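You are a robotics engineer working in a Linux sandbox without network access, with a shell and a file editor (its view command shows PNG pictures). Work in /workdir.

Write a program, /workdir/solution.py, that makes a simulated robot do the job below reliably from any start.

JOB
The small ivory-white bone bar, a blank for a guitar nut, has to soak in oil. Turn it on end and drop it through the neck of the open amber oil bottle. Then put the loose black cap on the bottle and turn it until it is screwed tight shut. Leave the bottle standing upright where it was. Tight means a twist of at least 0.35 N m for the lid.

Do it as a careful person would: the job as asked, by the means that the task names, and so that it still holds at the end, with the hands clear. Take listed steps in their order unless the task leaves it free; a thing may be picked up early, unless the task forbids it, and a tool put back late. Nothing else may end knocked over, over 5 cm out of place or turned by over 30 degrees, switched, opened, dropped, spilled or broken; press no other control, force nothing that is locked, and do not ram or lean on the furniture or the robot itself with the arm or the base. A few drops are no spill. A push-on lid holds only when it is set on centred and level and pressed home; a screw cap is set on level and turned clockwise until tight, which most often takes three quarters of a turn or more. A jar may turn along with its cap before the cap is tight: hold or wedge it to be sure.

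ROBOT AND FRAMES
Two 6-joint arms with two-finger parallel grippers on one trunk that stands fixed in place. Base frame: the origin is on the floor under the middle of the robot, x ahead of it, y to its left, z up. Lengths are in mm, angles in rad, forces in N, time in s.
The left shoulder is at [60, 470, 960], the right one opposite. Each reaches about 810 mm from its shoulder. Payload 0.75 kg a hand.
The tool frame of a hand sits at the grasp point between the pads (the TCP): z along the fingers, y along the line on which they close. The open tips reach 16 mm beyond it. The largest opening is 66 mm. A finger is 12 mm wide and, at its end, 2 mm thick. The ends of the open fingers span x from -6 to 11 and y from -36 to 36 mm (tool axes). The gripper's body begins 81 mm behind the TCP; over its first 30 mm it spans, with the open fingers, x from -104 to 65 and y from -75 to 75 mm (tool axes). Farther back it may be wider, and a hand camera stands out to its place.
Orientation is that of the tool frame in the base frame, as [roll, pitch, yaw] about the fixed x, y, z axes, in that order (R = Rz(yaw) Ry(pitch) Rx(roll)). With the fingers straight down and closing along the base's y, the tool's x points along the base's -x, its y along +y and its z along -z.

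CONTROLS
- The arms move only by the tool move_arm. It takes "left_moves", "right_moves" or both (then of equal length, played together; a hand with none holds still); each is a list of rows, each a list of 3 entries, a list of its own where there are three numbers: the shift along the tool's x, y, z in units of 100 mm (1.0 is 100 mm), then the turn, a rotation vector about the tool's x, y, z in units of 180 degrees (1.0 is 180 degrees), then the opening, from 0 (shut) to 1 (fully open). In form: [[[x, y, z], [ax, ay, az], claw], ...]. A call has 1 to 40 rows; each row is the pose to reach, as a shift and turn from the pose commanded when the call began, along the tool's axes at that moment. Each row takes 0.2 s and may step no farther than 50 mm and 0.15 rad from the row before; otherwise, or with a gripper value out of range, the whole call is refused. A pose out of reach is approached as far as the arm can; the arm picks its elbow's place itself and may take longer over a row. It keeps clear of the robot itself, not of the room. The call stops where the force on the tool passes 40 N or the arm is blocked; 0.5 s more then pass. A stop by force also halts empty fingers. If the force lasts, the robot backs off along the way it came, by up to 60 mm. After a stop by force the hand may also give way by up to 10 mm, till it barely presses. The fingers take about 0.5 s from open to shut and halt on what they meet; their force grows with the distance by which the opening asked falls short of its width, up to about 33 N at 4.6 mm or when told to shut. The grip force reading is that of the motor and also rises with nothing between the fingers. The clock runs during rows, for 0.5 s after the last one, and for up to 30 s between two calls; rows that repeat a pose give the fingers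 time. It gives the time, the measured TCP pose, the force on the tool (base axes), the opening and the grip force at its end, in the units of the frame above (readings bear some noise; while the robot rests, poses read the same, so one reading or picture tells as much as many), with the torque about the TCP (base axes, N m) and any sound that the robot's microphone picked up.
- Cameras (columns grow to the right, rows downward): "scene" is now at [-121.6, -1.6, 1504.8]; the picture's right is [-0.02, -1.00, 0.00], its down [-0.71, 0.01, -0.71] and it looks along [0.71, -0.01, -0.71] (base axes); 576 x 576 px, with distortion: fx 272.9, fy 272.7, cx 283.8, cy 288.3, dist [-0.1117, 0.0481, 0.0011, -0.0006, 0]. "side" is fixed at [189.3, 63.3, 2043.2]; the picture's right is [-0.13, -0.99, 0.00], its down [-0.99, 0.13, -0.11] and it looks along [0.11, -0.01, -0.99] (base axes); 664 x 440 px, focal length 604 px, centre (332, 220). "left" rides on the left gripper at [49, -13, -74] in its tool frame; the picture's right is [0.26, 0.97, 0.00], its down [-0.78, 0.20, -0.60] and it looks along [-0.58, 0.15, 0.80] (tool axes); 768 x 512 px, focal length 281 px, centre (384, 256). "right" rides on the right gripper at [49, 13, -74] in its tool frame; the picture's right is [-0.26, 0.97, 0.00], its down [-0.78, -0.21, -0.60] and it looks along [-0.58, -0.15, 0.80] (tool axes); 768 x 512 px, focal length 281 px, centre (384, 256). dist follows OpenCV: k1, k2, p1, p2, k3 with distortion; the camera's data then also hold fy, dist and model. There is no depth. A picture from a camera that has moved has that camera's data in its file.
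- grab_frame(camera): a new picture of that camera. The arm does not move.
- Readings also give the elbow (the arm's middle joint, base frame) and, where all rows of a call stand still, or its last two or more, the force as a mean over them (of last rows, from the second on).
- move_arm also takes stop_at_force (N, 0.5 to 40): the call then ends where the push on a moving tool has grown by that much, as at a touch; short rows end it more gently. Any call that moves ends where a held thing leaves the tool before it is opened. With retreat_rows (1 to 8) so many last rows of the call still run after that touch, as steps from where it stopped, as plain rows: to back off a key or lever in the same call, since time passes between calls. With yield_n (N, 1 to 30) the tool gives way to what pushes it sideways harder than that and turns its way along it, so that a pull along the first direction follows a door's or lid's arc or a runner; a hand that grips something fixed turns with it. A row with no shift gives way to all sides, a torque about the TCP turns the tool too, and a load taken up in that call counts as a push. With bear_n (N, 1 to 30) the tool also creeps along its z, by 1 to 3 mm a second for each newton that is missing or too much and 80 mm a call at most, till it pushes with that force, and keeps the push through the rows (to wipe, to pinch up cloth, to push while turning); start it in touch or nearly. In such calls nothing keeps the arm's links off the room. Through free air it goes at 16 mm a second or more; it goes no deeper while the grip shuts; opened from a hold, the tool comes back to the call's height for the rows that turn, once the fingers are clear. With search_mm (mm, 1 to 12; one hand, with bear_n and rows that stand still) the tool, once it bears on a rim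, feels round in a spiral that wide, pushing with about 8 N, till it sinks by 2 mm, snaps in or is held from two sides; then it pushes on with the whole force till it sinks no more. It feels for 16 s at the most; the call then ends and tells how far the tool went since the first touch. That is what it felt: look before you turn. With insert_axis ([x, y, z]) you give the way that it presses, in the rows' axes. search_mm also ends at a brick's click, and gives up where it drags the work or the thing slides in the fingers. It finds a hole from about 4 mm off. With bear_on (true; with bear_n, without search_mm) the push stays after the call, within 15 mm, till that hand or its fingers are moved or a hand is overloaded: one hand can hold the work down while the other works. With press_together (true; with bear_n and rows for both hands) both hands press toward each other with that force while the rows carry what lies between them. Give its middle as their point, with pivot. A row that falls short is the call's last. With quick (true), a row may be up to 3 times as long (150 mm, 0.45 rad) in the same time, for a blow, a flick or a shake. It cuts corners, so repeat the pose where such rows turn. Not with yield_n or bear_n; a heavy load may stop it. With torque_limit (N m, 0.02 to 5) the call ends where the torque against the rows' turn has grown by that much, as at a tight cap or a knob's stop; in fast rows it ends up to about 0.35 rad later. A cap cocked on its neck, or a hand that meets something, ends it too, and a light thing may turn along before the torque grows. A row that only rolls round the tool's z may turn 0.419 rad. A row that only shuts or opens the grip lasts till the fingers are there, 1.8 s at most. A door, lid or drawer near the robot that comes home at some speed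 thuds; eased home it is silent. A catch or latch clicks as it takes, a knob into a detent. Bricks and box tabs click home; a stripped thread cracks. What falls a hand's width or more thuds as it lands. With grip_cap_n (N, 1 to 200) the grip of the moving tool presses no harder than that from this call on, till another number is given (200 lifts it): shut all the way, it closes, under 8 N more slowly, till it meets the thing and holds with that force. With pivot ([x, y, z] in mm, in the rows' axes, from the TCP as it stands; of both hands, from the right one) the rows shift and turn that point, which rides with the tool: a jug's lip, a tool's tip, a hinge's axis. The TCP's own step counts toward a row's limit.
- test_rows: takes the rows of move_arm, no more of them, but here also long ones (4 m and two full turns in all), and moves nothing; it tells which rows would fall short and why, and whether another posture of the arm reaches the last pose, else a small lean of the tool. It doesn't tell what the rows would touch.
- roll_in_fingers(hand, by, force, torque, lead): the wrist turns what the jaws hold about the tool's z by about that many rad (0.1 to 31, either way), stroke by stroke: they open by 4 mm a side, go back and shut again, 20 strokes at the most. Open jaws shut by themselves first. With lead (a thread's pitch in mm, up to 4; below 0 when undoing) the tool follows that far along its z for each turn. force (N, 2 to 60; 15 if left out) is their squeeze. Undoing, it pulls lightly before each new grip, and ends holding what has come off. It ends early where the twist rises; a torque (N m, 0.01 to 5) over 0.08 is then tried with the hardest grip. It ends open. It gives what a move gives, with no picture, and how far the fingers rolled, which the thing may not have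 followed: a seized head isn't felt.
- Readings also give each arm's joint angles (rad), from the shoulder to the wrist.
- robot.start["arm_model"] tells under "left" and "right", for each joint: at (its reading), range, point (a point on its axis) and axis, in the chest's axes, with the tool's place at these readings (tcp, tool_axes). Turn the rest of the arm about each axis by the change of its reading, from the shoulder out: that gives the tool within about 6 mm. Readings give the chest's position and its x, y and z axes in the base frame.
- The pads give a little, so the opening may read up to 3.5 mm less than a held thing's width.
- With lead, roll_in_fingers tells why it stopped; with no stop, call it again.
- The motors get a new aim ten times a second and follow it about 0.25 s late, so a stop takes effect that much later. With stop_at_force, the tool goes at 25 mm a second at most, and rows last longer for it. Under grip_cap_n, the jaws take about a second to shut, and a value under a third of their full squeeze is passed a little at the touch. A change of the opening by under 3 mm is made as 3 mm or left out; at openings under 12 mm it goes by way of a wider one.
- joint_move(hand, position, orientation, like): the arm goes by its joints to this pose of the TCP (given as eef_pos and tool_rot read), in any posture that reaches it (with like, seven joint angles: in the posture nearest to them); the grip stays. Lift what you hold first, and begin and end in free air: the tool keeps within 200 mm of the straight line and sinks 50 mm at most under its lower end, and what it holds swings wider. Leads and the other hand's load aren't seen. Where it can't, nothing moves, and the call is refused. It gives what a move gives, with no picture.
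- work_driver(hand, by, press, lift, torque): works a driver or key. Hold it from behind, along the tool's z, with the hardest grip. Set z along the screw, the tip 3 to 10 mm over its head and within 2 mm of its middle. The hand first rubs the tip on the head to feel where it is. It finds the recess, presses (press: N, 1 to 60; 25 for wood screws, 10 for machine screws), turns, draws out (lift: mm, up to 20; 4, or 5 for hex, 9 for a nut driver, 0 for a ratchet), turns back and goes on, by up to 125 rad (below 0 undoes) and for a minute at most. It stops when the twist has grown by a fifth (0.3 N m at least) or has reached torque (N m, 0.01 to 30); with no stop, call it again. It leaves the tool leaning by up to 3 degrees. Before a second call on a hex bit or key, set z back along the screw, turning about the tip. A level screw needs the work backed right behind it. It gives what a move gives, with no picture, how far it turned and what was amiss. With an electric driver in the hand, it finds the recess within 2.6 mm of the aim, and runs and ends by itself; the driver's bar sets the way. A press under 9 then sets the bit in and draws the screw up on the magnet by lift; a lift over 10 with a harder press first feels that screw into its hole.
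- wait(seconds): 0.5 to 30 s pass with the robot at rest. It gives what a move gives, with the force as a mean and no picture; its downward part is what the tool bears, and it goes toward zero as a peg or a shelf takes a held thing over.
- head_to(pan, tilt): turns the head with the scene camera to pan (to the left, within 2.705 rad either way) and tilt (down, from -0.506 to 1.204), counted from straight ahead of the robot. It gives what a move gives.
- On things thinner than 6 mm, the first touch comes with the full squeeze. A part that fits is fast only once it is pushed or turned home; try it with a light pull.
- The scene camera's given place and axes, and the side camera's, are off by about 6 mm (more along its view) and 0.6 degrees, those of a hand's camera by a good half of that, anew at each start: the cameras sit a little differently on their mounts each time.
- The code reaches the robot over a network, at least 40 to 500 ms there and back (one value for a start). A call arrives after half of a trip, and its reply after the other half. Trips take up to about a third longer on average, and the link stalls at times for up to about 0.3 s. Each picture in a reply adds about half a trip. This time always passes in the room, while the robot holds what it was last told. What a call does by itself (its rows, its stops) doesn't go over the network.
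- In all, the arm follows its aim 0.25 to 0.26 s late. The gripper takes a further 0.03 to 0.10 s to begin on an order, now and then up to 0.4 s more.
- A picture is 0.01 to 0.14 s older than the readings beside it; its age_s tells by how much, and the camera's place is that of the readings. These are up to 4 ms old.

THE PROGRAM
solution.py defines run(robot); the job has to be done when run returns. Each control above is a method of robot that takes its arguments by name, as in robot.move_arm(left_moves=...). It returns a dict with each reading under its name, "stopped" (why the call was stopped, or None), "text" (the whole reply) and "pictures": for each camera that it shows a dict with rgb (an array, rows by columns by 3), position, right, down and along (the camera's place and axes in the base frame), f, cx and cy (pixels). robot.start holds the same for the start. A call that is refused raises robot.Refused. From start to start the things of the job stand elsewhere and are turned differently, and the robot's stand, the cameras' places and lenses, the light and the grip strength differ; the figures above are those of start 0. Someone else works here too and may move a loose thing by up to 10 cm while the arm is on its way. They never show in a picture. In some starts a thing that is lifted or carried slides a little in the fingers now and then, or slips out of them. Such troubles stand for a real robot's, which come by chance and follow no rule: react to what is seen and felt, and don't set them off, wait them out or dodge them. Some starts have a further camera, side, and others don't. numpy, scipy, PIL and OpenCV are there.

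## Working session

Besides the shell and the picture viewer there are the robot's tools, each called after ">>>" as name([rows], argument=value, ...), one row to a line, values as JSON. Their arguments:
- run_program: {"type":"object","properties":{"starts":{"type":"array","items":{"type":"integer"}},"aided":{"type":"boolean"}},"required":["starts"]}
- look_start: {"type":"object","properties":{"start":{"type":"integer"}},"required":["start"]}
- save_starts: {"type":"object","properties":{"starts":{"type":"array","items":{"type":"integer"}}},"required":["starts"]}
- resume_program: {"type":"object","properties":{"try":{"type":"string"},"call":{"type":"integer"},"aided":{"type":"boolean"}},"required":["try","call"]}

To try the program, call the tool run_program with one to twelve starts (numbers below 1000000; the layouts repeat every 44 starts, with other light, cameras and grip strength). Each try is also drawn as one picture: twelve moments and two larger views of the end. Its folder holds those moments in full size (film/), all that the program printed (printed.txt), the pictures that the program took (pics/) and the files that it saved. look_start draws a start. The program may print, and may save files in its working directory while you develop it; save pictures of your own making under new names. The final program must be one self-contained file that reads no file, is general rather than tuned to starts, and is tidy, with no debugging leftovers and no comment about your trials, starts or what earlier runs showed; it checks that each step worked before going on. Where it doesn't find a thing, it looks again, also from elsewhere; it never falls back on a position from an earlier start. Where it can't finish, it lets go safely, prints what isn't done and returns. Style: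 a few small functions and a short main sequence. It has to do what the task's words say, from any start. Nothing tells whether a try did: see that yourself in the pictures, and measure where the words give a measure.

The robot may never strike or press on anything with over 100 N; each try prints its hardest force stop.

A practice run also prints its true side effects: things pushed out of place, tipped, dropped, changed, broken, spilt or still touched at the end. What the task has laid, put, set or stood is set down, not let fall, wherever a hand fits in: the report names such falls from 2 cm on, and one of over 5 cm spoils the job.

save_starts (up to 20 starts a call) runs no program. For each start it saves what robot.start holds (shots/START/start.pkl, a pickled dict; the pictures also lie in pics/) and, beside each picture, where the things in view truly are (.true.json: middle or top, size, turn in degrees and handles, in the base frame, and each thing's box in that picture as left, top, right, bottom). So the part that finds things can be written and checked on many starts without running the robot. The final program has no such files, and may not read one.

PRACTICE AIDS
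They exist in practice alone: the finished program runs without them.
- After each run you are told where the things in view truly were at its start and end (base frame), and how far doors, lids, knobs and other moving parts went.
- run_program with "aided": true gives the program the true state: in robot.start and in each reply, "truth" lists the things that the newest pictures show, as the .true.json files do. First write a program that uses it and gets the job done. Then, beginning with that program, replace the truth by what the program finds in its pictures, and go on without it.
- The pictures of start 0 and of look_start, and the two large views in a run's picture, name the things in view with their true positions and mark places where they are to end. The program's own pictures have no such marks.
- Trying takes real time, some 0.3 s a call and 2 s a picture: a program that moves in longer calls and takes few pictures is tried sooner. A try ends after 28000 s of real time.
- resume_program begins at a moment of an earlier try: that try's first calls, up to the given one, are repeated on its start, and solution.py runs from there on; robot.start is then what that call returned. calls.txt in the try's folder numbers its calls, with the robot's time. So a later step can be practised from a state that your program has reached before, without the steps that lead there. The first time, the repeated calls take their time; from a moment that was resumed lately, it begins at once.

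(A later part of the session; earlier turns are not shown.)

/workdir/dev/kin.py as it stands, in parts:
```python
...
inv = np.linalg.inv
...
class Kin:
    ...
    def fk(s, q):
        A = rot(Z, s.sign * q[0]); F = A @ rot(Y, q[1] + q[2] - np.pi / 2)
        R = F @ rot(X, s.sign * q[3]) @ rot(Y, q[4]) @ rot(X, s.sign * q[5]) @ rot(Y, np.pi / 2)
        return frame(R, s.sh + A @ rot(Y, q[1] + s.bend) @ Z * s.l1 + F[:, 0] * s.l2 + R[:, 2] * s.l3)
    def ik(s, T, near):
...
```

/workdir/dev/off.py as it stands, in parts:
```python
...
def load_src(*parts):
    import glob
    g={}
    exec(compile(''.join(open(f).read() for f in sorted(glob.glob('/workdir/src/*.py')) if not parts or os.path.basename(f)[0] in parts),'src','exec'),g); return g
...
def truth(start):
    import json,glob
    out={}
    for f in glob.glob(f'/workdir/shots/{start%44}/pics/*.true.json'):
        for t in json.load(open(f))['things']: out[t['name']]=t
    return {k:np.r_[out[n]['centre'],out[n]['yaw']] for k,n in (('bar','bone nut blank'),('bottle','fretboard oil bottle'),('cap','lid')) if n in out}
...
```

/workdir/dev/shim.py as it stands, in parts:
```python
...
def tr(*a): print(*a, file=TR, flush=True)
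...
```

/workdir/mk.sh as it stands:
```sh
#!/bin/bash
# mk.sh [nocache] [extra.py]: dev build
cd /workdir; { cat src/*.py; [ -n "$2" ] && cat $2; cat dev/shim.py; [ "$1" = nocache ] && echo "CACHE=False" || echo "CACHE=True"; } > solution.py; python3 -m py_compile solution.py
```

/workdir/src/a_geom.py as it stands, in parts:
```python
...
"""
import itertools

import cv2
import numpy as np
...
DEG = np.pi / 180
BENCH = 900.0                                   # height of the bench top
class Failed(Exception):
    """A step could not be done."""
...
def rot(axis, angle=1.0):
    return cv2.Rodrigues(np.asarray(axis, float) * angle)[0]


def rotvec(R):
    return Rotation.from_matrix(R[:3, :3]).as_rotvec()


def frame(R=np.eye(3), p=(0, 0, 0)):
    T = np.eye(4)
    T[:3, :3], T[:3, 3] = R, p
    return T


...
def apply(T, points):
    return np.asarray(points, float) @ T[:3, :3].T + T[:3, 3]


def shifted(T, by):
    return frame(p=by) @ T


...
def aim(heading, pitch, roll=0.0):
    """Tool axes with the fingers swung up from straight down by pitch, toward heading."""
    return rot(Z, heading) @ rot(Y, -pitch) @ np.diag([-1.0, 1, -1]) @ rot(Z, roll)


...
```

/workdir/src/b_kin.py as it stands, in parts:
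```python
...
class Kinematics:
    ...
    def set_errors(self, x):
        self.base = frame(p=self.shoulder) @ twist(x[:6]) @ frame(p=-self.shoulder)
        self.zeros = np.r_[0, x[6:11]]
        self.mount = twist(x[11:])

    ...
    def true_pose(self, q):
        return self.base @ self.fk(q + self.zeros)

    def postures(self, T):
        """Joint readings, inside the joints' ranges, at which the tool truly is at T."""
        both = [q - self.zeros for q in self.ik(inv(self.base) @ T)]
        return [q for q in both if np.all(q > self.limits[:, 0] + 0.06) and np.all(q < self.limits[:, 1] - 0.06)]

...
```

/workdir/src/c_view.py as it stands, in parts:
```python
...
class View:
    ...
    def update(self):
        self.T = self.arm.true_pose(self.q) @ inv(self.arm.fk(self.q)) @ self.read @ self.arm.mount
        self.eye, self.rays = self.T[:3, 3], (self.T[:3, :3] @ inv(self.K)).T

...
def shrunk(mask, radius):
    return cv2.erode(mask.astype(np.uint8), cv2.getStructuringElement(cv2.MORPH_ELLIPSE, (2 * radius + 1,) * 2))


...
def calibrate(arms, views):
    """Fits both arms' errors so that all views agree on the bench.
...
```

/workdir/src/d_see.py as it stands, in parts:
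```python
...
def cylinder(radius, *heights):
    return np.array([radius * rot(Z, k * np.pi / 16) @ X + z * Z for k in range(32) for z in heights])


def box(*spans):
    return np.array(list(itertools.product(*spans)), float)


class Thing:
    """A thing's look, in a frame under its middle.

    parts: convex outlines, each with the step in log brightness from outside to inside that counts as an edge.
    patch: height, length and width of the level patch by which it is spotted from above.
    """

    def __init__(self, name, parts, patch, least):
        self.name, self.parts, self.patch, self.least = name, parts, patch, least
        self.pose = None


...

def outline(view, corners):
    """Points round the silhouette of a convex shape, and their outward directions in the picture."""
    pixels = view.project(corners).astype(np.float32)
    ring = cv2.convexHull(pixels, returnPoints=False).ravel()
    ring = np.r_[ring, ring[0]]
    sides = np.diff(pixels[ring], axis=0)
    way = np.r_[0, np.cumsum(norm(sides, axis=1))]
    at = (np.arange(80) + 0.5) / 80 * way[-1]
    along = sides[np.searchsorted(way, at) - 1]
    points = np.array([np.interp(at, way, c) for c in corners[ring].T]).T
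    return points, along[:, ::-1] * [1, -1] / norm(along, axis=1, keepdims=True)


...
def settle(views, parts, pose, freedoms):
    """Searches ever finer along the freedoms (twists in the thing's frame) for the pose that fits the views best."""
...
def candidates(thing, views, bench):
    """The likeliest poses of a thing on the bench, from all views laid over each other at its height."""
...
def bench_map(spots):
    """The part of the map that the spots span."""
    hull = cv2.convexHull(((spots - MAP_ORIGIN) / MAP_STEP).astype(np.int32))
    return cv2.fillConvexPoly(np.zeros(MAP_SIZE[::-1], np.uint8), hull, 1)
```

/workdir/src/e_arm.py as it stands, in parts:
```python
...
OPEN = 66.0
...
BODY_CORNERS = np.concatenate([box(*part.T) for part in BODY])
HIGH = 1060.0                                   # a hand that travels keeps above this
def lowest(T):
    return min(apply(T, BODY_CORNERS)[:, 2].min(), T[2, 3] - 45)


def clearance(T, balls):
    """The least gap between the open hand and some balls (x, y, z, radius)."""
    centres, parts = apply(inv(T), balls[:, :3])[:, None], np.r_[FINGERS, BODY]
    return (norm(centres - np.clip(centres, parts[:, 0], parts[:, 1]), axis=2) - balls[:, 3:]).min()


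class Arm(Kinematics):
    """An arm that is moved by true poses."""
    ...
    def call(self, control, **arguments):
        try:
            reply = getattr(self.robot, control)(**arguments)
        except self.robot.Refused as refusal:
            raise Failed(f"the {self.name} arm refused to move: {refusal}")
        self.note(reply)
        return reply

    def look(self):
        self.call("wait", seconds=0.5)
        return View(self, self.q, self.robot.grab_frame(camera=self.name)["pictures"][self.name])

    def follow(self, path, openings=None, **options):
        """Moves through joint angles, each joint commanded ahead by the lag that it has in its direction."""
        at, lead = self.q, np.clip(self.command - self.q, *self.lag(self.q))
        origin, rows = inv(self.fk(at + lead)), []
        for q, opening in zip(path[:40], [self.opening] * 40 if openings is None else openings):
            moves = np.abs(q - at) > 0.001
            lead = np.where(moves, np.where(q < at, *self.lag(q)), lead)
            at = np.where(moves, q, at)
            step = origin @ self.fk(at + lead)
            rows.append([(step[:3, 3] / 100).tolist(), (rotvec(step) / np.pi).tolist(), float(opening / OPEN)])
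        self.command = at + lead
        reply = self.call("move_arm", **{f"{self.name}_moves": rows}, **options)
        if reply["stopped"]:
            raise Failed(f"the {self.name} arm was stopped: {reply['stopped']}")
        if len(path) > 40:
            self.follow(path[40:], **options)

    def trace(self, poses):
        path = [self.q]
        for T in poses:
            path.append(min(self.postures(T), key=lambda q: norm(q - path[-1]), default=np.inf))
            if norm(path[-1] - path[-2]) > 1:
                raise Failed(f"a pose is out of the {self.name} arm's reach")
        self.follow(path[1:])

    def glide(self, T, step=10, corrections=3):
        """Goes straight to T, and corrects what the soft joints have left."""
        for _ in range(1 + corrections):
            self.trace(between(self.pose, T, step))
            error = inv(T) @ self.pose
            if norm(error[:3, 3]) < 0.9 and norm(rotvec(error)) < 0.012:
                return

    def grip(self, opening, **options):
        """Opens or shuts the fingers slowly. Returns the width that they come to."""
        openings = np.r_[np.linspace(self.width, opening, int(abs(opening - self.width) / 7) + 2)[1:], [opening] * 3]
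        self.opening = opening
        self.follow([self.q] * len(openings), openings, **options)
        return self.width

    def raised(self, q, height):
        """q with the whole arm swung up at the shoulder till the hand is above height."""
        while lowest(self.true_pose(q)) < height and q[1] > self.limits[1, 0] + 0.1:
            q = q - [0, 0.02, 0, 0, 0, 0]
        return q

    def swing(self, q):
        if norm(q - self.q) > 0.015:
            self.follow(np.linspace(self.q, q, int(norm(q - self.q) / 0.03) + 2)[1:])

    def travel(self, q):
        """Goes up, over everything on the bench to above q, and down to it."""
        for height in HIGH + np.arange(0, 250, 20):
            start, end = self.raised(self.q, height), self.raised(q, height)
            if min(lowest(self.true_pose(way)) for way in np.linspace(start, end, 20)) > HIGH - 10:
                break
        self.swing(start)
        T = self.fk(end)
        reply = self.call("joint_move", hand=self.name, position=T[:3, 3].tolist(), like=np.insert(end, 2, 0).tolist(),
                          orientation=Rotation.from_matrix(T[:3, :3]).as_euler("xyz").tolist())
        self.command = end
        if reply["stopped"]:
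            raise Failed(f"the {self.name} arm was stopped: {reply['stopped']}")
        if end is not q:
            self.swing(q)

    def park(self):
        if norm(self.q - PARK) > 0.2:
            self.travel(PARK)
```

```bash
cd /workdir; python3 - <<'E'
s=open('src/d_see.py').read()
i=s.index('class Thing'); j=s.index('def outline')
s=s[:i]+'''@dataclass
class Thing:
    """A thing's shape, in a frame on the bench under its middle."""
    name: str
    parts: list                 # convex outlines, each with its step in log brightness from outside to inside
    patch: tuple                # height, length and width of the level patch by which it is spotted from above
    least: float                # the share of its outlines that must show
    balls: list                 # (x, y, z, radius) that fill it, to keep clear of
    pose: np.ndarray = None


RIM = 128.0                     # height of the bottle's mouth


def bottle_shape():
    body, ring, hole = np.r_[cylinder(23.5, 0, 80), cylinder(11.5, 108)], cylinder(13.6, 109.5, 111), cylinder(10.9, 110.3)
    balls = [(0, 0, z, r) for z, r in ((5, 25), (25, 25), (45, 25), (65, 25), (85, 22), (105, 15), (118, 15))]
    return Thing("bottle", [(body, -0.4), (ring, -0.4), (hole, 0.4)], (80, 40, 40), 0.3, balls)


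def cap_shape():
    return Thing("cap", [(cylinder(14, 0, 16), -0.4)], (8, 24, 24), 0.7, [(0, 0, 3, 16)])


def bar_shape(width=5, height=9):
    top = box((-22, 22), (-width / 2, width / 2), [height])
    return Thing("bar", [(top, 0.12)], (height, 42, width - 1), 0.78, [(x, 0, 3, 7) for x in (-17, -6, 6, 17)])


def balls_of(*things):
    return np.concatenate([np.c_[apply(t.pose, np.array(t.balls)[:, :3]), np.array(t.balls)[:, 3]]
                           for t in things if t.pose is not None] + [[(0, 0, 0, 0)]])


ON_BENCH = np.diag([0, 0, 0.04, 1, 1, 0])[2:5]
IN_FINGERS = np.diag([0, 0.04, 0, 1, 0, 1])[1::2]


'''+s[j:]
open('src/d_see.py','w').write(s)
s=open('src/a_geom.py').read()
s=s.replace("import itertools\n","import itertools\nfrom dataclasses import dataclass\n")
open('src/a_geom.py','w').write(s)
s=open('src/e_arm.py').read()
s=s.replace("T[2, 3] - 45","T[2, 3] - 35")
open('src/e_arm.py','w').write(s)
E
cat > src/f_plan.py <<'E'


# ---------------------------------------------------------------- choosing poses

def cheapest(options, what):
    best = min(options, key=lambda option: option[0], default=(np.inf,))
    if best[0] == np.inf:
        raise Failed(f"found no way to {what}")
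    return best


def posture(arm, T):
    """The handiest joint angles for T, after what they cost."""
    stretch = arm.stretch(T)
    cost = (max(stretch - 480, 0) ** 2 + max(270 - stretch, 0) ** 2) / 500 if stretch < 585 else np.inf
    return min(((cost + abs(q[3]) + 40 * max(0.3 - abs(q[4]), 0) + 30 * max(abs(q[3]) - 2.8, abs(q[5]) - 2.8, 0), q)
                for q in arm.postures(T)), key=lambda option: option[0], default=(np.inf, None))


def effort(arm, T, balls):
    """What it costs to come down to T: strain, and nearness to the bench and to the balls."""
    cost = posture(arm, T)[0]
    if cost == np.inf:
        return cost
    gap = min(clearance(shifted(T, height * Z), balls) for height in range(0, 150, 25))
    gap = min(gap, apply(T, BODY_CORNERS)[:, 2].min() - BENCH)
    return cost + max(25 - gap, 0) ** 2 / 20 if gap > 5 else np.inf


def pinch(point, heading, pitch, gap):
    """The tool pose with the fingertips round point, and their lowest corner gap above the bench."""
    R = aim(heading, pitch)
    position = point - R @ [0, 0, 12]
    position[2] = BENCH + gap + 16 * np.cos(pitch) + 6 * np.sin(pitch)
    return frame(R, position)


def bar_grasps(bar, arm):
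    """Ways to take the bar by one end: cost, tool pose, and the pose of its other end in the tool.

    With a skew, the fingers turn the bar as they shut.
    """
    middle = apply(bar.pose, Z * bar.patch[0] / 2)
    for end, pitch, skew in itertools.product((1, -1), np.arange(10, 55, 8) * DEG, np.arange(-3, 4) * 17 * DEG):
        along, hold = end * bar.pose[:3, 0], 13 - 4 * abs(skew)
        heading, point = np.arctan2(along[1], along[0]), middle - hold * along
        foot = frame(rot(Z, heading) @ rot(Y, -np.pi / 2), middle + 22 * along)
        yield (25 * skew ** 2 + 6 * abs(pitch - 0.6), pinch(point, heading + skew, pitch, 1),
               inv(pinch(point, heading, pitch, 1)) @ foot)


def cap_grasps(cap, arm):
    """Ways to take the cap: cost, tool pose, and the pose of its underside in the tool."""
    centre = cap.pose[:3, 3]
    for pitch, turn in itertools.product(np.arange(0, 60, 8) * DEG, np.arange(-6, 7) * 20 * DEG):
        heading = arm.bearing(centre) + turn
        T = pinch(centre + 3 * np.sin(pitch) * rot(Z, heading) @ X, heading, pitch, 3)
        yield 6 * pitch + abs(turn), T, inv(T) @ frame(rot(Z, heading), centre)


def bottle_grasp(arm, point, turn, pitch):
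    return frame(aim(arm.bearing(point) + turn, pitch), np.r_[point[:2], BENCH + 68])


def over_mouth(bottle, turn, height):
    return frame(rot(Z, turn), bottle.pose[:3, 3] + (RIM + height) * Z)


def turn_over_mouth(arm, watcher, foot, bottle):
    """How best to turn a held thing over the bottle, so that the other hand sees it from the side: cost, turn."""
    sight = rot(Z, watcher.bearing(bottle.pose[:3, 3])) @ X
    poses = {turn: over_mouth(bottle, turn, 15) @ inv(foot) for turn in np.arange(24) * 15 * DEG}
    return min((posture(arm, T)[0] + 15 * (T[:3, 0] @ sight) ** 2 + 15 * (T[:3, 2] @ sight) ** 2, turn)
               for turn, T in poses.items())


def lookout(arm, point, heading=None):
    """Joint angles at which the hand's camera looks down at point, if possible along heading or against it."""
    options = []
    for turn, roll, pitch in itertools.product(np.arange(-3, 4) * 15 * DEG, (2.7, -2.7, np.pi), (1.05, 0.8)):
        way = arm.bearing(point) + turn
        R = aim(way, pitch, roll)
        for distance in (140, 190):
            cost, q = posture(arm, frame(R, point - distance * R[:, 2]))
            cost += abs(turn) + distance / 20 + (0 if heading is None else 30 * np.sin(way - heading) ** 2 - 20 * pitch)
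            options.append((cost, q))
    return cheapest(options, "look there")[1]
E
cat > src/g_job.py <<'E'


# ---------------------------------------------------------------- the two arms and the bench

# Stations of a hand, from its shoulder: bearing (degrees), radius, height, pitch and roll (degrees).
CALIBRATION_STATIONS = [(45, 400, 1100, 0, 0), (52, 490, 1100, 25, 0), (58, 490, 1100, 25, -85), (36, 490, 1100, 25, 85),
                        (45, 400, 1100, 0, 100), (45, 500, 1100, 20, 160)]
SEARCH_STATIONS = [(25, 560, 1125, 52, 160), (47, 590, 1125, 52, 160), (66, 560, 1125, 52, 160), (55, 440, 1125, 52, 160),
                   (40, 620, 1140, 65, 160)]


class Cell:
    """Both arms and what is known of the things on the bench."""

    def __init__(self, robot):
        self.arms = [Arm(robot, name) for name in ("left", "right")]
        self.things = self.bottle, self.bar, self.cap = bottle_shape(), bar_shape(), cap_shape()
        self.bench = None

    def other(self, arm):
        return self.arms[arm is self.arms[0]]

    def balls(self, but=None):
        return balls_of(*(thing for thing in self.things if thing is not but))

    def tour(self, stations):
        """Pictures from the stations, by one hand after the other."""
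        views = []
        for arm in self.arms:
            self.other(arm).park()
            for bearing, radius, height, pitch, roll in stations:
                heading = arm.sign * bearing * DEG
                position = np.r_[arm.shoulder[:2], height] + radius * rot(Z, heading) @ X
                T = frame(aim(heading, pitch * DEG, arm.sign * roll * DEG), position)
                arm.travel(min(arm.ik(T), key=lambda q: abs(q[3])))
                views.append(arm.look())
        self.arms[1].park()
        return views

    def survey(self):
        """Calibrates the arms, and finds the bench and the things on it."""
        views = self.tour(CALIBRATION_STATIONS + SEARCH_STATIONS)
        spots, counts = calibrate(self.arms, views)
        if min(counts) < 7:
            raise Failed("too little of the bench was seen to calibrate the arms")
        self.bench = bench_map(spots)
        for arm in self.arms:
            arm.clear = shrunk(np.any([view.pale for view in views if view.arm is arm], 0), 2)
        for thing in self.things:
            self.search(thing, views)

    def confirm(self, thing, views, pose):
        """Whether the views show the thing near pose; if so, that is its pose from now on."""
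        pose, score = settle(views, thing.parts, pose, ON_BENCH[thing is not self.bar:])
        if score > thing.least:
            thing.pose = pose
        return score > thing.least

    def search(self, thing, views):
        thing.pose = None
        return any(self.confirm(thing, views, pose) for pose in candidates(thing, views, self.bench))

    def on_bench(self, point, margin):
        i, j = ((point[:2] - MAP_ORIGIN) / MAP_STEP).astype(int)
        n = int(margin / MAP_STEP)
        return min(i, j) >= n and self.bench[j - n:j + n + 1, i - n:i + n + 1].all()

    def locate(self, thing):
        """Looks where the thing was, and all over the bench if it is not there."""
        if thing.pose is not None:
            point = apply(thing.pose, thing.patch[0] * Z)
            arm = min(self.arms, key=lambda arm: norm(point - arm.shoulder))
            self.other(arm).park()
            arm.travel(arm.raised(lookout(arm, point), HIGH))
            if self.confirm(thing, [arm.look()], thing.pose):
                return
        if not self.search(thing, self.tour(SEARCH_STATIONS)):
            raise Failed(f"the {thing.name} was not found")


# ---------------------------------------------------------------- the bottle

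def work_place(cell):
    """Where one hand can hold the bottle while the other comes straight down on it: the holder and the place."""
    home, balls, options = cell.bottle.pose[:3, 3], cell.balls(but=cell.bottle), []
    for holder, x, y in itertools.product(cell.arms, range(270, 520, 15), range(-300, 301, 15)):
        place, turner = np.array([x, y, BENCH]), cell.other(holder)
        if cell.on_bench(place, 45):
            cost = posture(turner, frame(aim(turner.bearing(place), 0), place + (RIM + 15) * Z))[0]
            cost += sum(posture(holder, bottle_grasp(holder, point, 0, 1.3))[0] for point in (home, place))
            room = norm(balls[:, :2] - place[:2], axis=1).min()
            options.append((cost + norm(place - home) / 60 + max(130 - room, 0) ** 2 / 150, holder, place))
    return cheapest(options, "place the bottle for both hands")[1:]


def way_round(cell, start, end):
    """Points from start to end that keep the bottle on the bench and clear of the other things."""
    balls, options = cell.balls(but=cell.bottle), []
    for dx, dy in itertools.product(range(-150, 151, 15), repeat=2):
        corner = (start + end) / 2 + [dx, dy, 0]
        points = np.r_[np.linspace(start, corner, 25), np.linspace(corner, end, 25)[1:]]
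        gaps = (cdist(points[:, :2], balls[:, :2]) - balls[:, 3]).min(1) - 24
        if cell.on_bench(corner, 30):
            cost = norm(corner - start) + norm(end - corner) + (np.maximum(18 - gaps, 0) ** 2).sum()
            options.append((cost + np.hypot(dx, dy) / 50, points))
    return cheapest(options, "carry the bottle")[1]


def hold_bottle(cell, holder, way):
    """Takes the bottle round its body, so that it can be carried along the way. Returns the grasp's turn and pitch."""
    balls, bottle = cell.balls(but=cell.bottle), cell.bottle
    _, turn, pitch = cheapest(((max(effort(holder, bottle_grasp(holder, point, turn, pitch), balls) for point in way[::6])
                                + 3 * abs(turn) - 10 * pitch, turn, pitch)
                               for turn in np.arange(-3, 4) * 0.2 for pitch in (1.15, 1.25, 1.38)), "hold the bottle")
    before = bottle_grasp(holder, bottle.pose[:3, 3], turn, pitch) @ frame(p=-65 * Z)
    holder.travel(posture(holder, before)[1])
    holder.glide(before)
    cell.confirm(bottle, [holder.look()], bottle.pose)
    holder.glide(bottle_grasp(holder, bottle.pose[:3, 3], turn, pitch))
    if not 42 < holder.grip(0) < 52:
        raise Failed("the bottle is not in the fingers")
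    return turn, pitch


def carry_bottle(cell, holder, way, grasp):
    """Carries the held bottle just above the bench, stands it at the way's end and leaves it."""
    poses = [shifted(bottle_grasp(holder, point, *grasp), 6 * Z) for point in way]
    if norm(way[-1] - way[0]) > 3:
        holder.glide(poses[0], corrections=1)
        for part in np.array_split(poses, 3):
            holder.trace(part)
            tr('carry', holder.pose[:3, 3] - part[-1][:3, 3], holder.width)  #DEV
        holder.glide(poses[-1], corrections=1)
        holder.glide(shifted(poses[-1], -7 * Z), 3, corrections=0)
    cell.bottle.pose = frame(p=np.r_[holder.pose[:2, 3], BENCH])
    holder.grip(OPEN)
    holder.glide(holder.pose @ frame(p=-65 * Z), corrections=0)


def move_bottle(cell, holder, place):
    cell.locate(cell.bottle)
    cell.other(holder).park()
    way = way_round(cell, cell.bottle.pose[:3, 3], place)
    carry_bottle(cell, holder, way, hold_bottle(cell, holder, way))


# ---------------------------------------------------------------- the bar and the cap

def pick_up(cell, thing, grasps):
    """Takes the thing with the hand and grasp that suit both its place and the bottle's. Returns hand and foot."""
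    cell.locate(thing)
    balls, options, turns = cell.balls(but=thing), [], {}
    for arm in cell.arms:
        for cost, T, foot in grasps(thing, arm):
            cost += effort(arm, T, balls)
            if cost < np.inf:
                key = arm.name, round(foot[2, 2], 2)
                turns[key] = turns.get(key) or turn_over_mouth(arm, cell.other(arm), foot, cell.bottle)
                options.append((cost + turns[key][0], arm, T, foot))
    cost, arm, T, foot = cheapest(options, f"take the {thing.name}")
    tr('pick', thing.name, arm.name, 'cost %.1f' % cost, 'pitch %.0f' % (np.arccos(-T[2, 2]) / DEG))  #DEV
    cell.other(arm).park()
    above, before = shifted(T, 40 * Z), thing.pose
    arm.travel(posture(arm, above)[1])
    arm.glide(above)
    if not cell.confirm(thing, [arm.look()], before):
        raise Failed(f"the {thing.name} is no longer where it was")
    T = thing.pose @ inv(before) @ T
    arm.glide(shifted(T, 10 * Z))
    arm.glide(T, 4, corrections=0)
    arm.grip(0)
    lift = arm.pose[2, 3] - T[2, 3]
    arm.glide(above, corrections=0)
    arm.look()  #DEV
    return arm, foot @ frame(p=-lift * (inv(T @ foot)[:3, 2]))


def line_up(cell, arm, foot, shape):
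    """Brings the held thing's foot upright over the bottle's mouth. Returns the tool pose with it at the rim."""
    watcher, bottle = cell.other(arm), cell.bottle
    turn = turn_over_mouth(arm, watcher, foot, bottle)[1]
    above = over_mouth(bottle, turn, 15) @ inv(foot)
    arm.travel(posture(arm, above)[1])
    arm.glide(above)
    watcher.travel(lookout(watcher, apply(bottle.pose, RIM * Z), turn + np.pi / 2))
    views = [watcher.look(), arm.look()]
    cell.confirm(bottle, views, bottle.pose)
    settle(views[:1], shape, arm.pose @ foot, IN_FINGERS)
    arm.glide(over_mouth(bottle, turn, 6) @ inv(foot))
    return over_mouth(bottle, turn, 0) @ inv(foot)


def drop_bar(cell):
    arm, foot = pick_up(cell, cell.bar, bar_grasps)
    at_rim = line_up(cell, arm, foot, [(box((-4.5, 4.5), (-2.5, 2.5), (0, 30)), -0.2)])
    arm.glide(shifted(at_rim, -15 * Z), 4, corrections=0)
    cell.other(arm).look(); arm.look()  #DEV
    arm.grip(25)
    cell.bar.pose = None
    cell.other(arm).look(); arm.look()  #DEV
    arm.glide(shifted(at_rim, 20 * Z), corrections=0)
    arm.grip(OPEN)


def run(robot):
    cell = Cell(robot)
    cell.survey()
    holder, place = work_place(cell)
    tr('work place', holder.name, place)  #DEV
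    move_bottle(cell, holder, place)
    drop_bar(cell)
E
./mk.sh; cat > t5.py <<'E'
import sys; sys.path.insert(0,'dev')
from off import *
g=load_src(); globals().update({k:v for k,v in g.items() if k[0]!='_'})
class R: pass
caps={}
for s in range(44):
    r=R(); r.start=pickle.load(open(f'shots/{s}/start.pkl','rb')); c=Cell(r); T=truth(s)
    cap=T['cap'][:2] if 'cap' in T else (540,-80) if s==28 else (460,-70)
    c.bottle.pose=frame(p=np.r_[T['bottle'][:2],900]); c.cap.pose=frame(p=np.r_[cap,900]); c.bar.pose=frame(rot(Z,T['bar'][3]*DEG),np.r_[T['bar'][:2],900])
    ys=(cap[1]-210,cap[1]+350) if cap[0]<500 else (-430,cap[1]+210)
    c.bench=bench_map(box((252,748),ys)); t=time.time()
    try:
        h,p=work_place(c); out=f'{s} {h.name[0]} {p[:2]}'
        c.bottle.pose=frame(p=p)
        for th,gr in ((c.bar,bar_grasps),(c.cap,cap_grasps)):
            balls=c.balls(but=th); opts=[]; turns={}
            for arm in c.arms:
                for cost,G,foot in gr(th,arm):
                    k=cost+effort(arm,G,balls)
                    if k<np.inf:
                        key=arm.name,round(foot[2,2],2); turns[key]=turns.get(key) or turn_over_mouth(arm,c.other(arm),foot,c.bottle)
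                        opts.append((k+turns[key][0],arm,G,cost,turns[key][0]))
            k,arm,G,c0,c1=cheapest(opts,th.name); sk=np.degrees(np.arcsin(abs(G[:3,1]@th.pose[:3,0]))) if th is c.bar else 0
            out+=f' {th.name} {arm.name[0]} {k:.0f}/{c1:.0f} p{np.degrees(np.arccos(-G[2,2])):.0f} s{sk:.0f} wd{arm.stretch(G):.0f}'; th.pose=None
        print(out.replace('.',''),end=' | ' if s%2==0 else '\n')
    except Failed as e: print(s,e)
print(time.time()-t)
E
python3 t5.py
```

```text
0 r [300 135] bar l 4/1 p34 s17 wd492 cap l 10/1 p48 s0 wd525 | 1 l [ 300 -135] bar l 5/3 p18 s0 wd469 cap r 4/1 p24 s0 wd502
2 l [ 300 -135] bar l 5/2 p10 s0 wd416 cap r 4/1 p24 s0 wd502 | 3 l [ 300 -135] bar l 5/2 p10 s0 wd455 cap r 4/1 p24 s0 wd501
4 l [ 300 -135] bar l 27/8 p34 s0 wd576 cap r 4/1 p24 s0 wd501 | 5 r [300 135] bar l 4/1 p42 s0 wd504 cap l 10/1 p48 s0 wd525
6 r [300 135] bar l 4/1 p42 s0 wd503 cap l 10/1 p48 s0 wd525 | 7 l [ 300 -135] bar l 12/8 p34 s0 wd522 cap r 4/1 p24 s0 wd501
8 l [ 300 -165] bar r 7/1 p34 s17 wd518 cap r 4/0 p24 s0 wd502 | 9 l [ 300 -135] bar l 5/2 p10 s0 wd454 cap r 4/1 p24 s0 wd501
10 r [300 135] bar l 3/1 p42 s0 wd486 cap l 10/1 p48 s0 wd525 | 11 l [ 300 -135] bar r 4/1 p42 s0 wd506 cap r 4/1 p24 s0 wd501
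12 l [ 300 -135] bar l 8/8 p34 s0 wd494 cap r 4/1 p24 s0 wd501 | 13 l [ 300 -135] bar l 7/4 p26 s0 wd503 cap r 6/1 p32 s0 wd508
14 l [ 300 -135] bar l 5/2 p10 s0 wd500 cap r 4/1 p24 s0 wd502 | 15 l [ 300 -135] bar l 5/2 p10 s0 wd448 cap r 6/1 p32 s0 wd508
16 r [300 135] bar l 3/1 p34 s0 wd477 cap l 10/1 p48 s0 wd525 | 17 l [ 300 -135] bar r 8/1 p42 s17 wd497 cap r 4/1 p24 s0 wd502
18 l [ 300 -135] bar l 5/2 p10 s0 wd478 cap r 2/1 p8 s0 wd496 | 19 l [ 300 -135] bar l 5/2 p10 s0 wd475 cap r 4/1 p24 s0 wd502
20 l [ 300 -135] bar r 18/1 p42 s34 wd530 cap r 6/1 p40 s0 wd497 | 21 l [ 300 -135] bar l 5/3 p18 s0 wd477 cap r 4/1 p24 s0 wd502
22 l [ 300 -135] bar l 5/3 p18 s0 wd473 cap r 4/1 p24 s0 wd502 | 23 l [ 300 -135] bar l 34/8 p34 s34 wd573 cap r 4/1 p24 s0 wd502
24 l [300 -75] bar l 3/2 p34 s0 wd435 cap l 10/3 p48 s0 wd426 | 25 r [300 135] bar l 2/1 p34 s0 wd467 cap l 10/1 p48 s0 wd525
26 r [300 135] bar l 5/1 p34 s17 wd498 cap l 10/1 p48 s0 wd525 | 27 l [ 300 -135] bar l 15/8 p34 s0 wd538 cap r 4/1 p24 s0 wd501
28 l [ 300 -135] bar r 2/1 p34 s0 wd325 cap r 6/1 p40 s0 wd497 | 29 l [ 300 -135] bar l 14/8 p34 s17 wd523 cap r 4/1 p24 s0 wd501
30 l [ 300 -135] bar l 5/2 p10 s0 wd447 cap r 4/1 p24 s0 wd501 | 31 l [ 300 -135] bar l 5/3 p18 s0 wd480 cap r 4/1 p24 s0 wd501
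32 l [ 300 -135] bar l 5/3 p18 s0 wd478 cap r 4/1 p24 s0 wd501 | 33 l [ 300 -135] bar l 5/2 p10 s0 wd459 cap r 4/1 p24 s0 wd501
34 l [ 300 -135] bar l 5/2 p10 s0 wd446 cap r 4/1 p24 s0 wd501 | 35 l [ 300 -135] bar r 1/1 p34 s0 wd478 cap r 2/1 p8 s0 wd497
36 r [300 135] bar l 2/1 p34 s0 wd497 cap l 10/1 p48 s0 wd525 | 37 l [ 300 -135] bar l 5/2 p10 s0 wd439 cap r 6/1 p32 s0 wd508
38 l [ 300 -135] bar l 5/2 p10 s0 wd417 cap r 4/1 p24 s0 wd501 | 39 r [300 135] bar l 18/1 p50 s34 wd520 cap l 10/1 p48 s0 wd525
40 l [ 300 -105] bar r 2/1 p34 s0 wd388 cap r 6/1 p40 s0 wd497 | 41 l [ 300 -135] bar l 12/8 p34 s0 wd525 cap r 4/1 p24 s0 wd501
42 l [ 300 -135] bar l 13/8 p34 s0 wd531 cap r 4/1 p24 s0 wd501 | 43 l [ 300 -135] bar r 2/1 p42 s0 wd487 cap r 4/1 p24 s0 wd501
0.7165937423706055
```

>>> run_program(starts=[12])

```text
start 12: the program crashed; ended at 141 s after 81 calls; force stops 0; side effects: none; picture: runs/008_start12/film.png
truly, at the start (base frame, mm): bone nut blank middle [523.0, 75.0, 904.0], turned -46.0 degrees; fretboard oil bottle middle [567.0, 154.0, 964.0], turned -129.0 degrees; fret spacing card middle [399.0, 348.0, 902.0], turned -152.0 degrees; lid middle [460.0, -70.0, 908.0], turned -90.0 degrees
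truly, at the end (base frame, mm): bone nut blank middle [523.0, 75.0, 904.0], turned -46.0 degrees; fretboard oil bottle middle [567.0, 154.0, 964.0], turned -129.0 degrees; outer handscrew handle middle [577.0, 345.0, 926.0], turned to -0.0 degrees (shut 0.0, open 360.0); fret spacing card middle [399.0, 348.0, 902.0], turned -152.0 degrees; blue masking tape roll middle [551.0, 422.0, 971.0], turned -90.0 degrees; handscrew jaw middle [569.0, 426.0, 925.0], turned to -0.0 degrees (shut -12.0, open 38.0); wooden handscrew clamp middle [533.0, 464.0, 925.0], turned -153.0 degrees; blue pencil middle [446.0, 457.0, 906.0], turned -162.0 degrees; inner handscrew handle middle [495.0, 507.0, 927.0], turned to -0.0 degrees (shut 0.0, open 360.0); lid middle [460.0, -70.0, 908.0], turned -90.0 degrees; mahogany offcut middle [310.0, 538.0, 933.0], turned -135.0 degrees; spiral notepad middle [491.0, 565.0, 905.0], turned -156.0 degrees
truly, parts that move: outer handscrew handle turns from 0 (shut) to 360 (open) degrees: -0 at the start, -0 to -0 on the way, -0 at the end; handscrew jaw turns from -12 (shut) to 38 (open) degrees: -0 at the start, -0 to -0 on the way, -0 at the end; inner handscrew handle turns from 0 (shut) to 360 (open) degrees: -0 at the start, -0 to -0 on the way, -0 at the end; blue bar clamp pad slides from 0 (shut) to 25 (open) mm: -0 at the start, -0 to -0 on the way, -0 at the end; blue bar clamp jaw slides from 0 (shut) to 420 (open) mm: 0 at the start, 0 to 0 on the way, 0 at the end; blue bar clamp handle turns from 0 (shut) to 360 (open) degrees: -0 at the start, -0 to -0 on the way, -0 at the end
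Traceback (most recent call last):
  File "solution.py", line 406, in call
    reply = getattr(self.robot, control)(**arguments)
  File "solution.py", line 794, in f
    o = getattr(s.r, n)(**k); s.n += 1
Refused: it found no way there; nothing moved

During handling of the above exception, another exception occurred:

Traceback (most recent call last):
  File "solution.py", line 838, in run
    try: _run(Rec(robot))
         ~~~~^^^^^^^^^^^^
  File "solution.py", line 781, in run
    move_bottle(cell, holder, place)
    ~~~~~~~~~~~^^^^^^^^^^^^^^^^^^^^^
  File "solution.py", line 715, in move_bottle
    carry_bottle(cell, holder, way, hold_bottle(cell, holder, way))
                                    ~~~~~~~~~~~^^^^^^^^^^^^^^^^^^^
  File "solution.py", line 687, in hold_bottle
    holder.travel(posture(holder, before)[1])
    ~~~~~~~~~~~~~^^^^^^^^^^^^^^^^^^^^^^^^^^^^
  File "solution.py", line 804, in new
    try: return old(s, *a, **k)
                ~~~^^^^^^^^^^^^
  File "solution.py", line 474, in travel
    reply = self.call("joint_move", hand=self.name, position=T[:3, 3].tolist(), like=np.insert(end, 2, 0).tolist(),
  File "solution.py", line 408, in call
    raise Failed(f"the {self.name} arm refused to move: {refusal}")
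<run_path>.Failed: the left arm refused to move: it found no way there; nothing moved
```

```bash
cd /workdir; tail -n 8 runs/008_start12/trace.txt; grep -c . runs/008_start12/trace.txt; head -4 runs/008_start12/trace.txt
cat > t4.py <<'E'
import sys; sys.path.insert(0,'dev')
from off import *
g=load_src(); globals().update({k:v for k,v in g.items() if k[0]!='_'})
class R: pass
r=R(); r.start=pickle.load(open(f'shots/12/start.pkl','rb')); c=Cell(r); a=c.arms[0]
xs,clear,c.bench,poses=pickle.load(open('cache/12.pkl','rb')); a.set_errors(xs[0])
for t,p in zip(c.things,poses): t.pose=p
np.set_printoptions(precision=2)
q0=a.raised(lookout(a,c.bottle.pose[:3,3]+80*Z),HIGH); print(q0)
for turn in (-.4,0,.4):
    q=posture(a,bottle_grasp(a,c.bottle.pose[:3,3],turn,1.25)@frame(p=-65*Z))[1]; q=a.raised(q,HIGH); print(q)
    P=np.array([a.fk(w)[:3,3] for w in np.linspace(q0,q,9)]); print(P.round().T)
E
python3 t4.py
```

```text
cal med 0.34
bottle [559.5 155.4 900. ]
bar [515.4  76.2 900. ]
cap [452.8 -69.  900. ]
work place left [ 300. -150.  900.]
#77(1) 136s l travel [ 470.  213. 1096.] q[ 0.6 -0.1  1.8  0.   0.6 -2.7] err [-0.   1.3 -0.9]
   settle [79] parts 3 96 [558.6 156.5 900. ] moved [-0.9  1.1  0. ] 0.0deg score 0.55
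#80(1) 140s l travel [ 463.  216. 1122.] q[ 0.6  0.2  2.2  0.  -0.7 -0.1] err [-42.   25.9 141.6]
32
#1(1) 2s l travel [ 346.  183. 1085.] q[ 0.8  0.2  1.2  0.   1.7 -0. ] err [  2.8  -4.  -14.7]
#5(2) 7s l travel [ 362.   85. 1097.] q[ 0.9  0.2  1.3 -0.   1.3  0. ] err [ 0.1  1.3 -2.5]
#8(1) 11s l travel [ 321.   54. 1094.] q[ 1.   0.2  1.3  0.   1.3 -1.5] err [ 1.3 -0.4 -6.4]
#12(2) 18s l travel [ 455.  182. 1093.] q[0.6 0.2 1.3 0.  1.3 1.5] err [-1.3  0.  -7. ]
[ 0.56 -0.07  1.75  0.02  0.58 -2.75]
[ 0.28 -0.02  1.97 -1.2  -0.71  0.85]
[[ 475.  504.  525.  538.  543.  541.  533.  517.  496.]
 [ 209.  227.  239.  246.  246.  241.  233.  224.  216.]
 [1105. 1116. 1130. 1144. 1155. 1161. 1161. 1154. 1141.]]
[ 0.55 -0.09  2.1   0.04 -0.43 -0.06]
[[ 475.  482.  488.  492.  495.  496.  496.  494.  491.]
 [ 209.  206.  203.  201.  201.  201.  203.  205.  209.]
 [1105. 1106. 1108. 1111. 1114. 1118. 1123. 1128. 1133.]]
[ 0.82 -0.02  1.97  1.26 -0.72 -0.96]
[[ 475.  473.  472.  474.  477.  481.  485.  487.  484.]
 [ 209.  177.  155.  142.  139.  144.  157.  176.  200.]
 [1105. 1117. 1130. 1144. 1154. 1158. 1157. 1148. 1132.]]
```

```bash
cd /workdir; cat > dev/x1.py <<'E'

def run(robot):
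    cell = Cell(robot); cell.survey(); a = cell.arms[0]
    def jm(q, like=True):
        q = np.array(q, float); T = a.fk(q); t0 = robot.last['time_s']
        try:
            o = a.call("joint_move", hand=a.name, position=T[:3, 3].tolist(), orientation=Rotation.from_matrix(T[:3, :3]).as_euler("xyz").tolist(), **(dict(like=np.insert(q, 2, 0).tolist()) if like else {}))
            tr('ok ', q, a.q, T[:3, 3], '%.1fs' % (o['time_s'] - t0)); return True
        except Failed as e: tr('REF', q, T[:3, 3], like); return False
    top = [0.56, -0.07, 1.75, 0.02, 0.58, -2.75]
    for s, e in ((top, [.6, -.1, 2.2, 0, -.7, -.1]), (top, [.6, -.4, 2.2, 0, -.7, -.1]), (top, [.6, -.1, 1.75, 0, .58, -.1]), (top, [.6, -.1, 2.2, 0, -.7, -2.75]),
                 ([.56, -.4, 1.75, 0, .58, -2.75], [.6, -.4, 2.2, 0, -.7, -.1]), ([.56, -.4, 1.75, 0, .58, 0], [.6, -.4, 2.2, 0, -.7, -.1]),
                 (PARK, [.6, -.1, 2.2, 0, -.7, -.1]), (top, [.28, -.02, 1.97, -1.2, -.71, .85]),
                 ([.9, -.07, 1.75, 0, .58, -2.75], [.9, -.1, 2.2, 0, -.7, -.1])):
        jm(s) or (jm(PARK), jm(s)); jm(e); tr()
E
./mk.sh c dev/x1.py; cp solution.py /tmp/s.py; python3 - <<'E'
print(open('/workdir/solution.py').read().count('def run'))
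E
```

```text
3
```

>>> run_program(starts=[12])

```text
start 12: the program ran to its end; ended at 39 s after 19 calls; force stops 0; side effects: none; picture: runs/009_start12/film.png
truly, at the start (base frame, mm): bone nut blank middle [523.0, 75.0, 904.0], turned -46.0 degrees; fretboard oil bottle middle [567.0, 154.0, 964.0], turned -129.0 degrees; fret spacing card middle [399.0, 348.0, 902.0], turned -152.0 degrees; lid middle [460.0, -70.0, 908.0], turned -90.0 degrees
truly, at the end (base frame, mm): bone nut blank middle [523.0, 75.0, 904.0], turned -46.0 degrees; fretboard oil bottle middle [567.0, 154.0, 964.0], turned -129.0 degrees; lid middle [460.0, -70.0, 908.0], turned -90.0 degrees; fret spacing card middle [399.0, 348.0, 902.0], turned -152.0 degrees; blue bar clamp pad middle [241.0, 54.0, 747.0], slid to -0.0 (shut 0.0, open 25.0); outer handscrew handle middle [577.0, 345.0, 926.0], turned to -0.0 degrees (shut 0.0, open 360.0); blue bar clamp jaw middle [240.0, 15.0, 734.0], slid to 0.0 (shut 0.0, open 420.0); blue bar clamp handle middle [241.0, -42.0, 747.0], turned to -0.0 degrees (shut 0.0, open 360.0); blue masking tape roll middle [551.0, 422.0, 971.0], turned -90.0 degrees; blue bar clamp middle [240.0, 140.0, 734.0], turned -90.0 degrees; blue pencil middle [446.0, 457.0, 906.0], turned -162.0 degrees; handscrew jaw middle [569.0, 426.0, 925.0], turned to -0.0 degrees (shut -12.0, open 38.0); wooden handscrew clamp middle [533.0, 464.0, 925.0], turned -153.0 degrees
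truly, parts that move: inner handscrew handle turns from 0 (shut) to 360 (open) degrees: -0 at the start, -0 to -0 on the way, -0 at the end; handscrew jaw turns from -12 (shut) to 38 (open) degrees: -0 at the start, -0 to -0 on the way, -0 at the end; outer handscrew handle turns from 0 (shut) to 360 (open) degrees: -0 at the start, -0 to -0 on the way, -0 at the end; blue bar clamp pad slides from 0 (shut) to 25 (open) mm: -0 at the start, -0 to -0 on the way, -0 at the end; blue bar clamp jaw slides from 0 (shut) to 420 (open) mm: 0 at the start, 0 to 0 on the way, 0 at the end; blue bar clamp handle turns from 0 (shut) to 360 (open) degrees: -0 at the start, -0 to -0 on the way, -0 at the end
```

```bash
cd /workdir; tail -n +4 $(ls -d runs/* | tail -1)/trace.txt
```

```text
cap [452.8 -69.  900. ]
ok  [ 0.6 -0.1  1.8  0.   0.6 -2.8] [ 0.6 -0.1  1.8  0.   0.6 -2.7] [ 474.7  207.7 1103.6] 3.1s
REF [ 0.6 -0.1  2.2  0.  -0.7 -0.1] [ 460.4  196.3 1146.8] True

ok  [ 0.6 -0.1  1.8  0.   0.6 -2.8] [ 0.6 -0.1  1.8  0.   0.6 -2.7] [ 474.7  207.7 1103.6] 1.6s
ok  [ 0.6 -0.4  2.2  0.  -0.7 -0.1] [ 0.6 -0.4  2.2 -0.  -0.7 -0.1] [ 396.9  239.8 1281.8] 3.0s

ok  [ 0.6 -0.1  1.8  0.   0.6 -2.8] [ 0.6 -0.1  1.8  0.   0.6 -2.7] [ 474.7  207.7 1103.6] 3.1s
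ok  [ 0.6 -0.1  1.8  0.   0.6 -0.1] [ 0.6 -0.1  1.8  0.   0.6 -0.1] [ 461.4  195.7 1118.2] 3.1s

ok  [ 0.6 -0.1  1.8  0.   0.6 -2.8] [ 0.6 -0.1  1.8  0.   0.6 -2.8] [ 474.7  207.7 1103.6] 3.0s
REF [ 0.6 -0.1  2.2  0.  -0.7 -2.8] [ 460.4  196.3 1146.8] True

ok  [ 0.6 -0.4  1.8  0.   0.6 -2.8] [ 0.6 -0.4  1.8 -0.   0.6 -2.7] [ 414.   248.3 1254.8] 2.0s
REF [ 0.6 -0.4  2.2  0.  -0.7 -0.1] [ 396.9  239.8 1281.8] True

ok  [ 0.6 -0.4  1.8  0.   0.6  0. ] [ 0.6 -0.4  1.8 -0.   0.6 -0. ] [ 414.   248.3 1254.8] 3.5s
REF [ 0.6 -0.4  2.2  0.  -0.7 -0.1] [ 396.9  239.8 1281.8] True

ok  [ 0.  -0.3  1.6  0.   1.9  0. ] [ 0.  -0.3  1.6 -0.   1.9 -0. ] [ 300.3  470.2 1158.1] 3.0s
REF [ 0.6 -0.1  2.2  0.  -0.7 -0.1] [ 460.4  196.3 1146.8] True

ok  [ 0.6 -0.1  1.8  0.   0.6 -2.8] [ 0.6 -0.1  1.8  0.   0.6 -2.7] [ 474.7  207.7 1103.6] 3.6s
ok  [ 0.3 -0.   2.  -1.2 -0.7  0.8] [ 0.3 -0.   2.  -1.2 -0.7  0.8] [ 497.8  218.1 1137.7] 3.8s

ok  [ 0.9 -0.1  1.8  0.   0.6 -2.8] [ 0.9 -0.   1.8 -0.   0.6 -2.7] [ 365.1   85.8 1103.6] 3.7s
REF [ 0.9 -0.1  2.2  0.  -0.7 -0.1] [ 361.6   90.3 1146.8] True
```

```bash
cd /workdir; python3 - <<'E'
s=open('src/e_arm.py').read()
i=s.index('    def follow('); j=s.index('    def trace(')
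s=s[:i]+'''    def send(self, commands, openings, **options):
        """One call of move_arm, from the first joint command through the others."""
        steps = inv(self.fk(commands[0])) @ np.array([self.fk(q) for q in commands[1:]])
        rows = [[(step[:3, 3] / 100).tolist(), (rotvec(step) / np.pi).tolist(), float(opening / OPEN)]
                for step, opening in zip(steps, openings)]
        self.command = commands[-1]
        reply = self.call("move_arm", **{f"{self.name}_moves": rows}, **options)
        if reply["stopped"]:
            raise Failed(f"the {self.name} arm was stopped: {reply['stopped']}")

    def follow(self, path):
        """Moves through joint angles, each joint commanded ahead by the lag that it has in its direction."""
        at, lead = self.q, np.clip(self.command - self.q, *self.lag(self.q))
        commands = [at + lead]
        for q in path:
            moves = np.abs(q - at) > 0.001
            lead, at = np.where(moves, np.where(q < at, *self.lag(q)), lead), np.where(moves, q, at)
            step = inv(self.fk(commands[-1])) @ self.fk(at + lead)
            rows = int(max(norm(step[:3, 3]) / 45, norm(rotvec(step)) / 0.14)) + 1
            commands += list(np.linspace(commands[-1], at + lead, rows + 1)[1:])
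        for first in range(0, len(commands) - 1, 20):
            self.send(commands[first:first + 21], [self.opening] * 20)

'''+s[j:]
s=s.replace('''        self.follow([self.q] * len(openings), openings, **options)''','''        self.send([self.command] * (len(openings) + 1), openings, **options)''')
i=s.index('    def swing('); j=s.index('    def park(')
s=s[:i]+'''    def travel(self, q):
        """Goes up, over everything on the bench to above q, and down to it."""
        for height in HIGH + np.arange(0, 250, 20):
            start, end = self.raised(self.q, height), self.raised(q, height)
            if min(lowest(self.true_pose(way)) for way in np.linspace(start, end, 20)) > HIGH - 10:
                break
        for goal, step in ((start, 0.035), (end, 0.06), (q, 0.035)):
            rows = int(np.abs((goal - self.q) * [1, 1, 1, 0.5, 0.5, 0.5]).max() / step + 0.7)
            self.follow(np.linspace(self.q, goal, rows + 1)[1:])

'''+s[j:]
open('src/e_arm.py','w').write(s)
E
cat > dev/x1.py <<'E'

def run(robot):
    cell = Cell(robot); cell.survey(); a = cell.arms[0]
    def jm(q):
        q = np.array(q, float); a.travel(q); tr('     dq', (a.q - q) * 1000)
    top = [0.56, -0.07, 1.75, 0.02, 0.58, -2.75]
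    for s, e in ((top, [.6, -.1, 2.2, 0, -.7, -.1]), (top, [.6, -.1, 2.2, 0, -.7, -2.75]), (PARK, [.6, -.1, 2.2, 0.4, -.3, -.1]), (top, [.28, -.02, 1.97, -1.2, -.71, .85]), (PARK, [.28, -.02, 1.97, 2.5, .5, -2.5])):
        jm(s); jm(e)
E
./mk.sh c dev/x1.py
cat > last.sh <<'E'
#!/bin/bash
d=$(ls -d /workdir/runs/* | tail -1); [ -n "$2" ] && d=$(ls -d /workdir/runs/*_start$2 | tail -1); tail -n ${1:-40} $d/trace.txt | cut -c1-${W:-220}
E
chmod +x last.sh
```

```text
(no output)
```

>>> run_program(starts=[12])

```text
start 12: the program ran to its end; ended at 95 s after 33 calls; force stops 0; side effects: none; picture: runs/010_start12/film.png
truly, at the start (base frame, mm): bone nut blank middle [523.0, 75.0, 904.0], turned -46.0 degrees; fretboard oil bottle middle [567.0, 154.0, 964.0], turned -129.0 degrees; fret spacing card middle [399.0, 348.0, 902.0], turned -152.0 degrees; lid middle [460.0, -70.0, 908.0], turned -90.0 degrees
truly, at the end (base frame, mm): bone nut blank middle [523.0, 75.0, 904.0], turned -46.0 degrees; fretboard oil bottle middle [567.0, 154.0, 964.0], turned -129.0 degrees; blue masking tape roll middle [551.0, 422.0, 971.0], turned -90.0 degrees; outer handscrew handle middle [577.0, 345.0, 926.0], turned to -0.0 degrees (shut 0.0, open 360.0); handscrew jaw middle [569.0, 426.0, 925.0], turned to -0.0 degrees (shut -12.0, open 38.0); wooden handscrew clamp middle [533.0, 464.0, 925.0], turned -153.0 degrees; fret spacing card middle [399.0, 348.0, 902.0], turned -152.0 degrees; blue pencil middle [446.0, 457.0, 906.0], turned -162.0 degrees; inner handscrew handle middle [495.0, 507.0, 927.0], turned to -0.0 degrees (shut 0.0, open 360.0); spiral notepad middle [491.0, 565.0, 905.0], turned -156.0 degrees; lid middle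 [460.0, -70.0, 908.0], turned -90.0 degrees; steel hook rule middle [625.0, 595.0, 907.0], turned 160.0 degrees; mahogany offcut middle [310.0, 538.0, 933.0], turned -135.0 degrees
truly, parts that move: inner handscrew handle turns from 0 (shut) to 360 (open) degrees: -0 at the start, -0 to -0 on the way, -0 at the end; handscrew jaw turns from -12 (shut) to 38 (open) degrees: -0 at the start, -0 to -0 on the way, -0 at the end; outer handscrew handle turns from 0 (shut) to 360 (open) degrees: -0 at the start, -0 to -0 on the way, -0 at the end; blue bar clamp pad slides from 0 (shut) to 25 (open) mm: -0 at the start, -0 to -0 on the way, -0 at the end; blue bar clamp jaw slides from 0 (shut) to 420 (open) mm: 0 at the start, 0 to 0 on the way, 0 at the end
```

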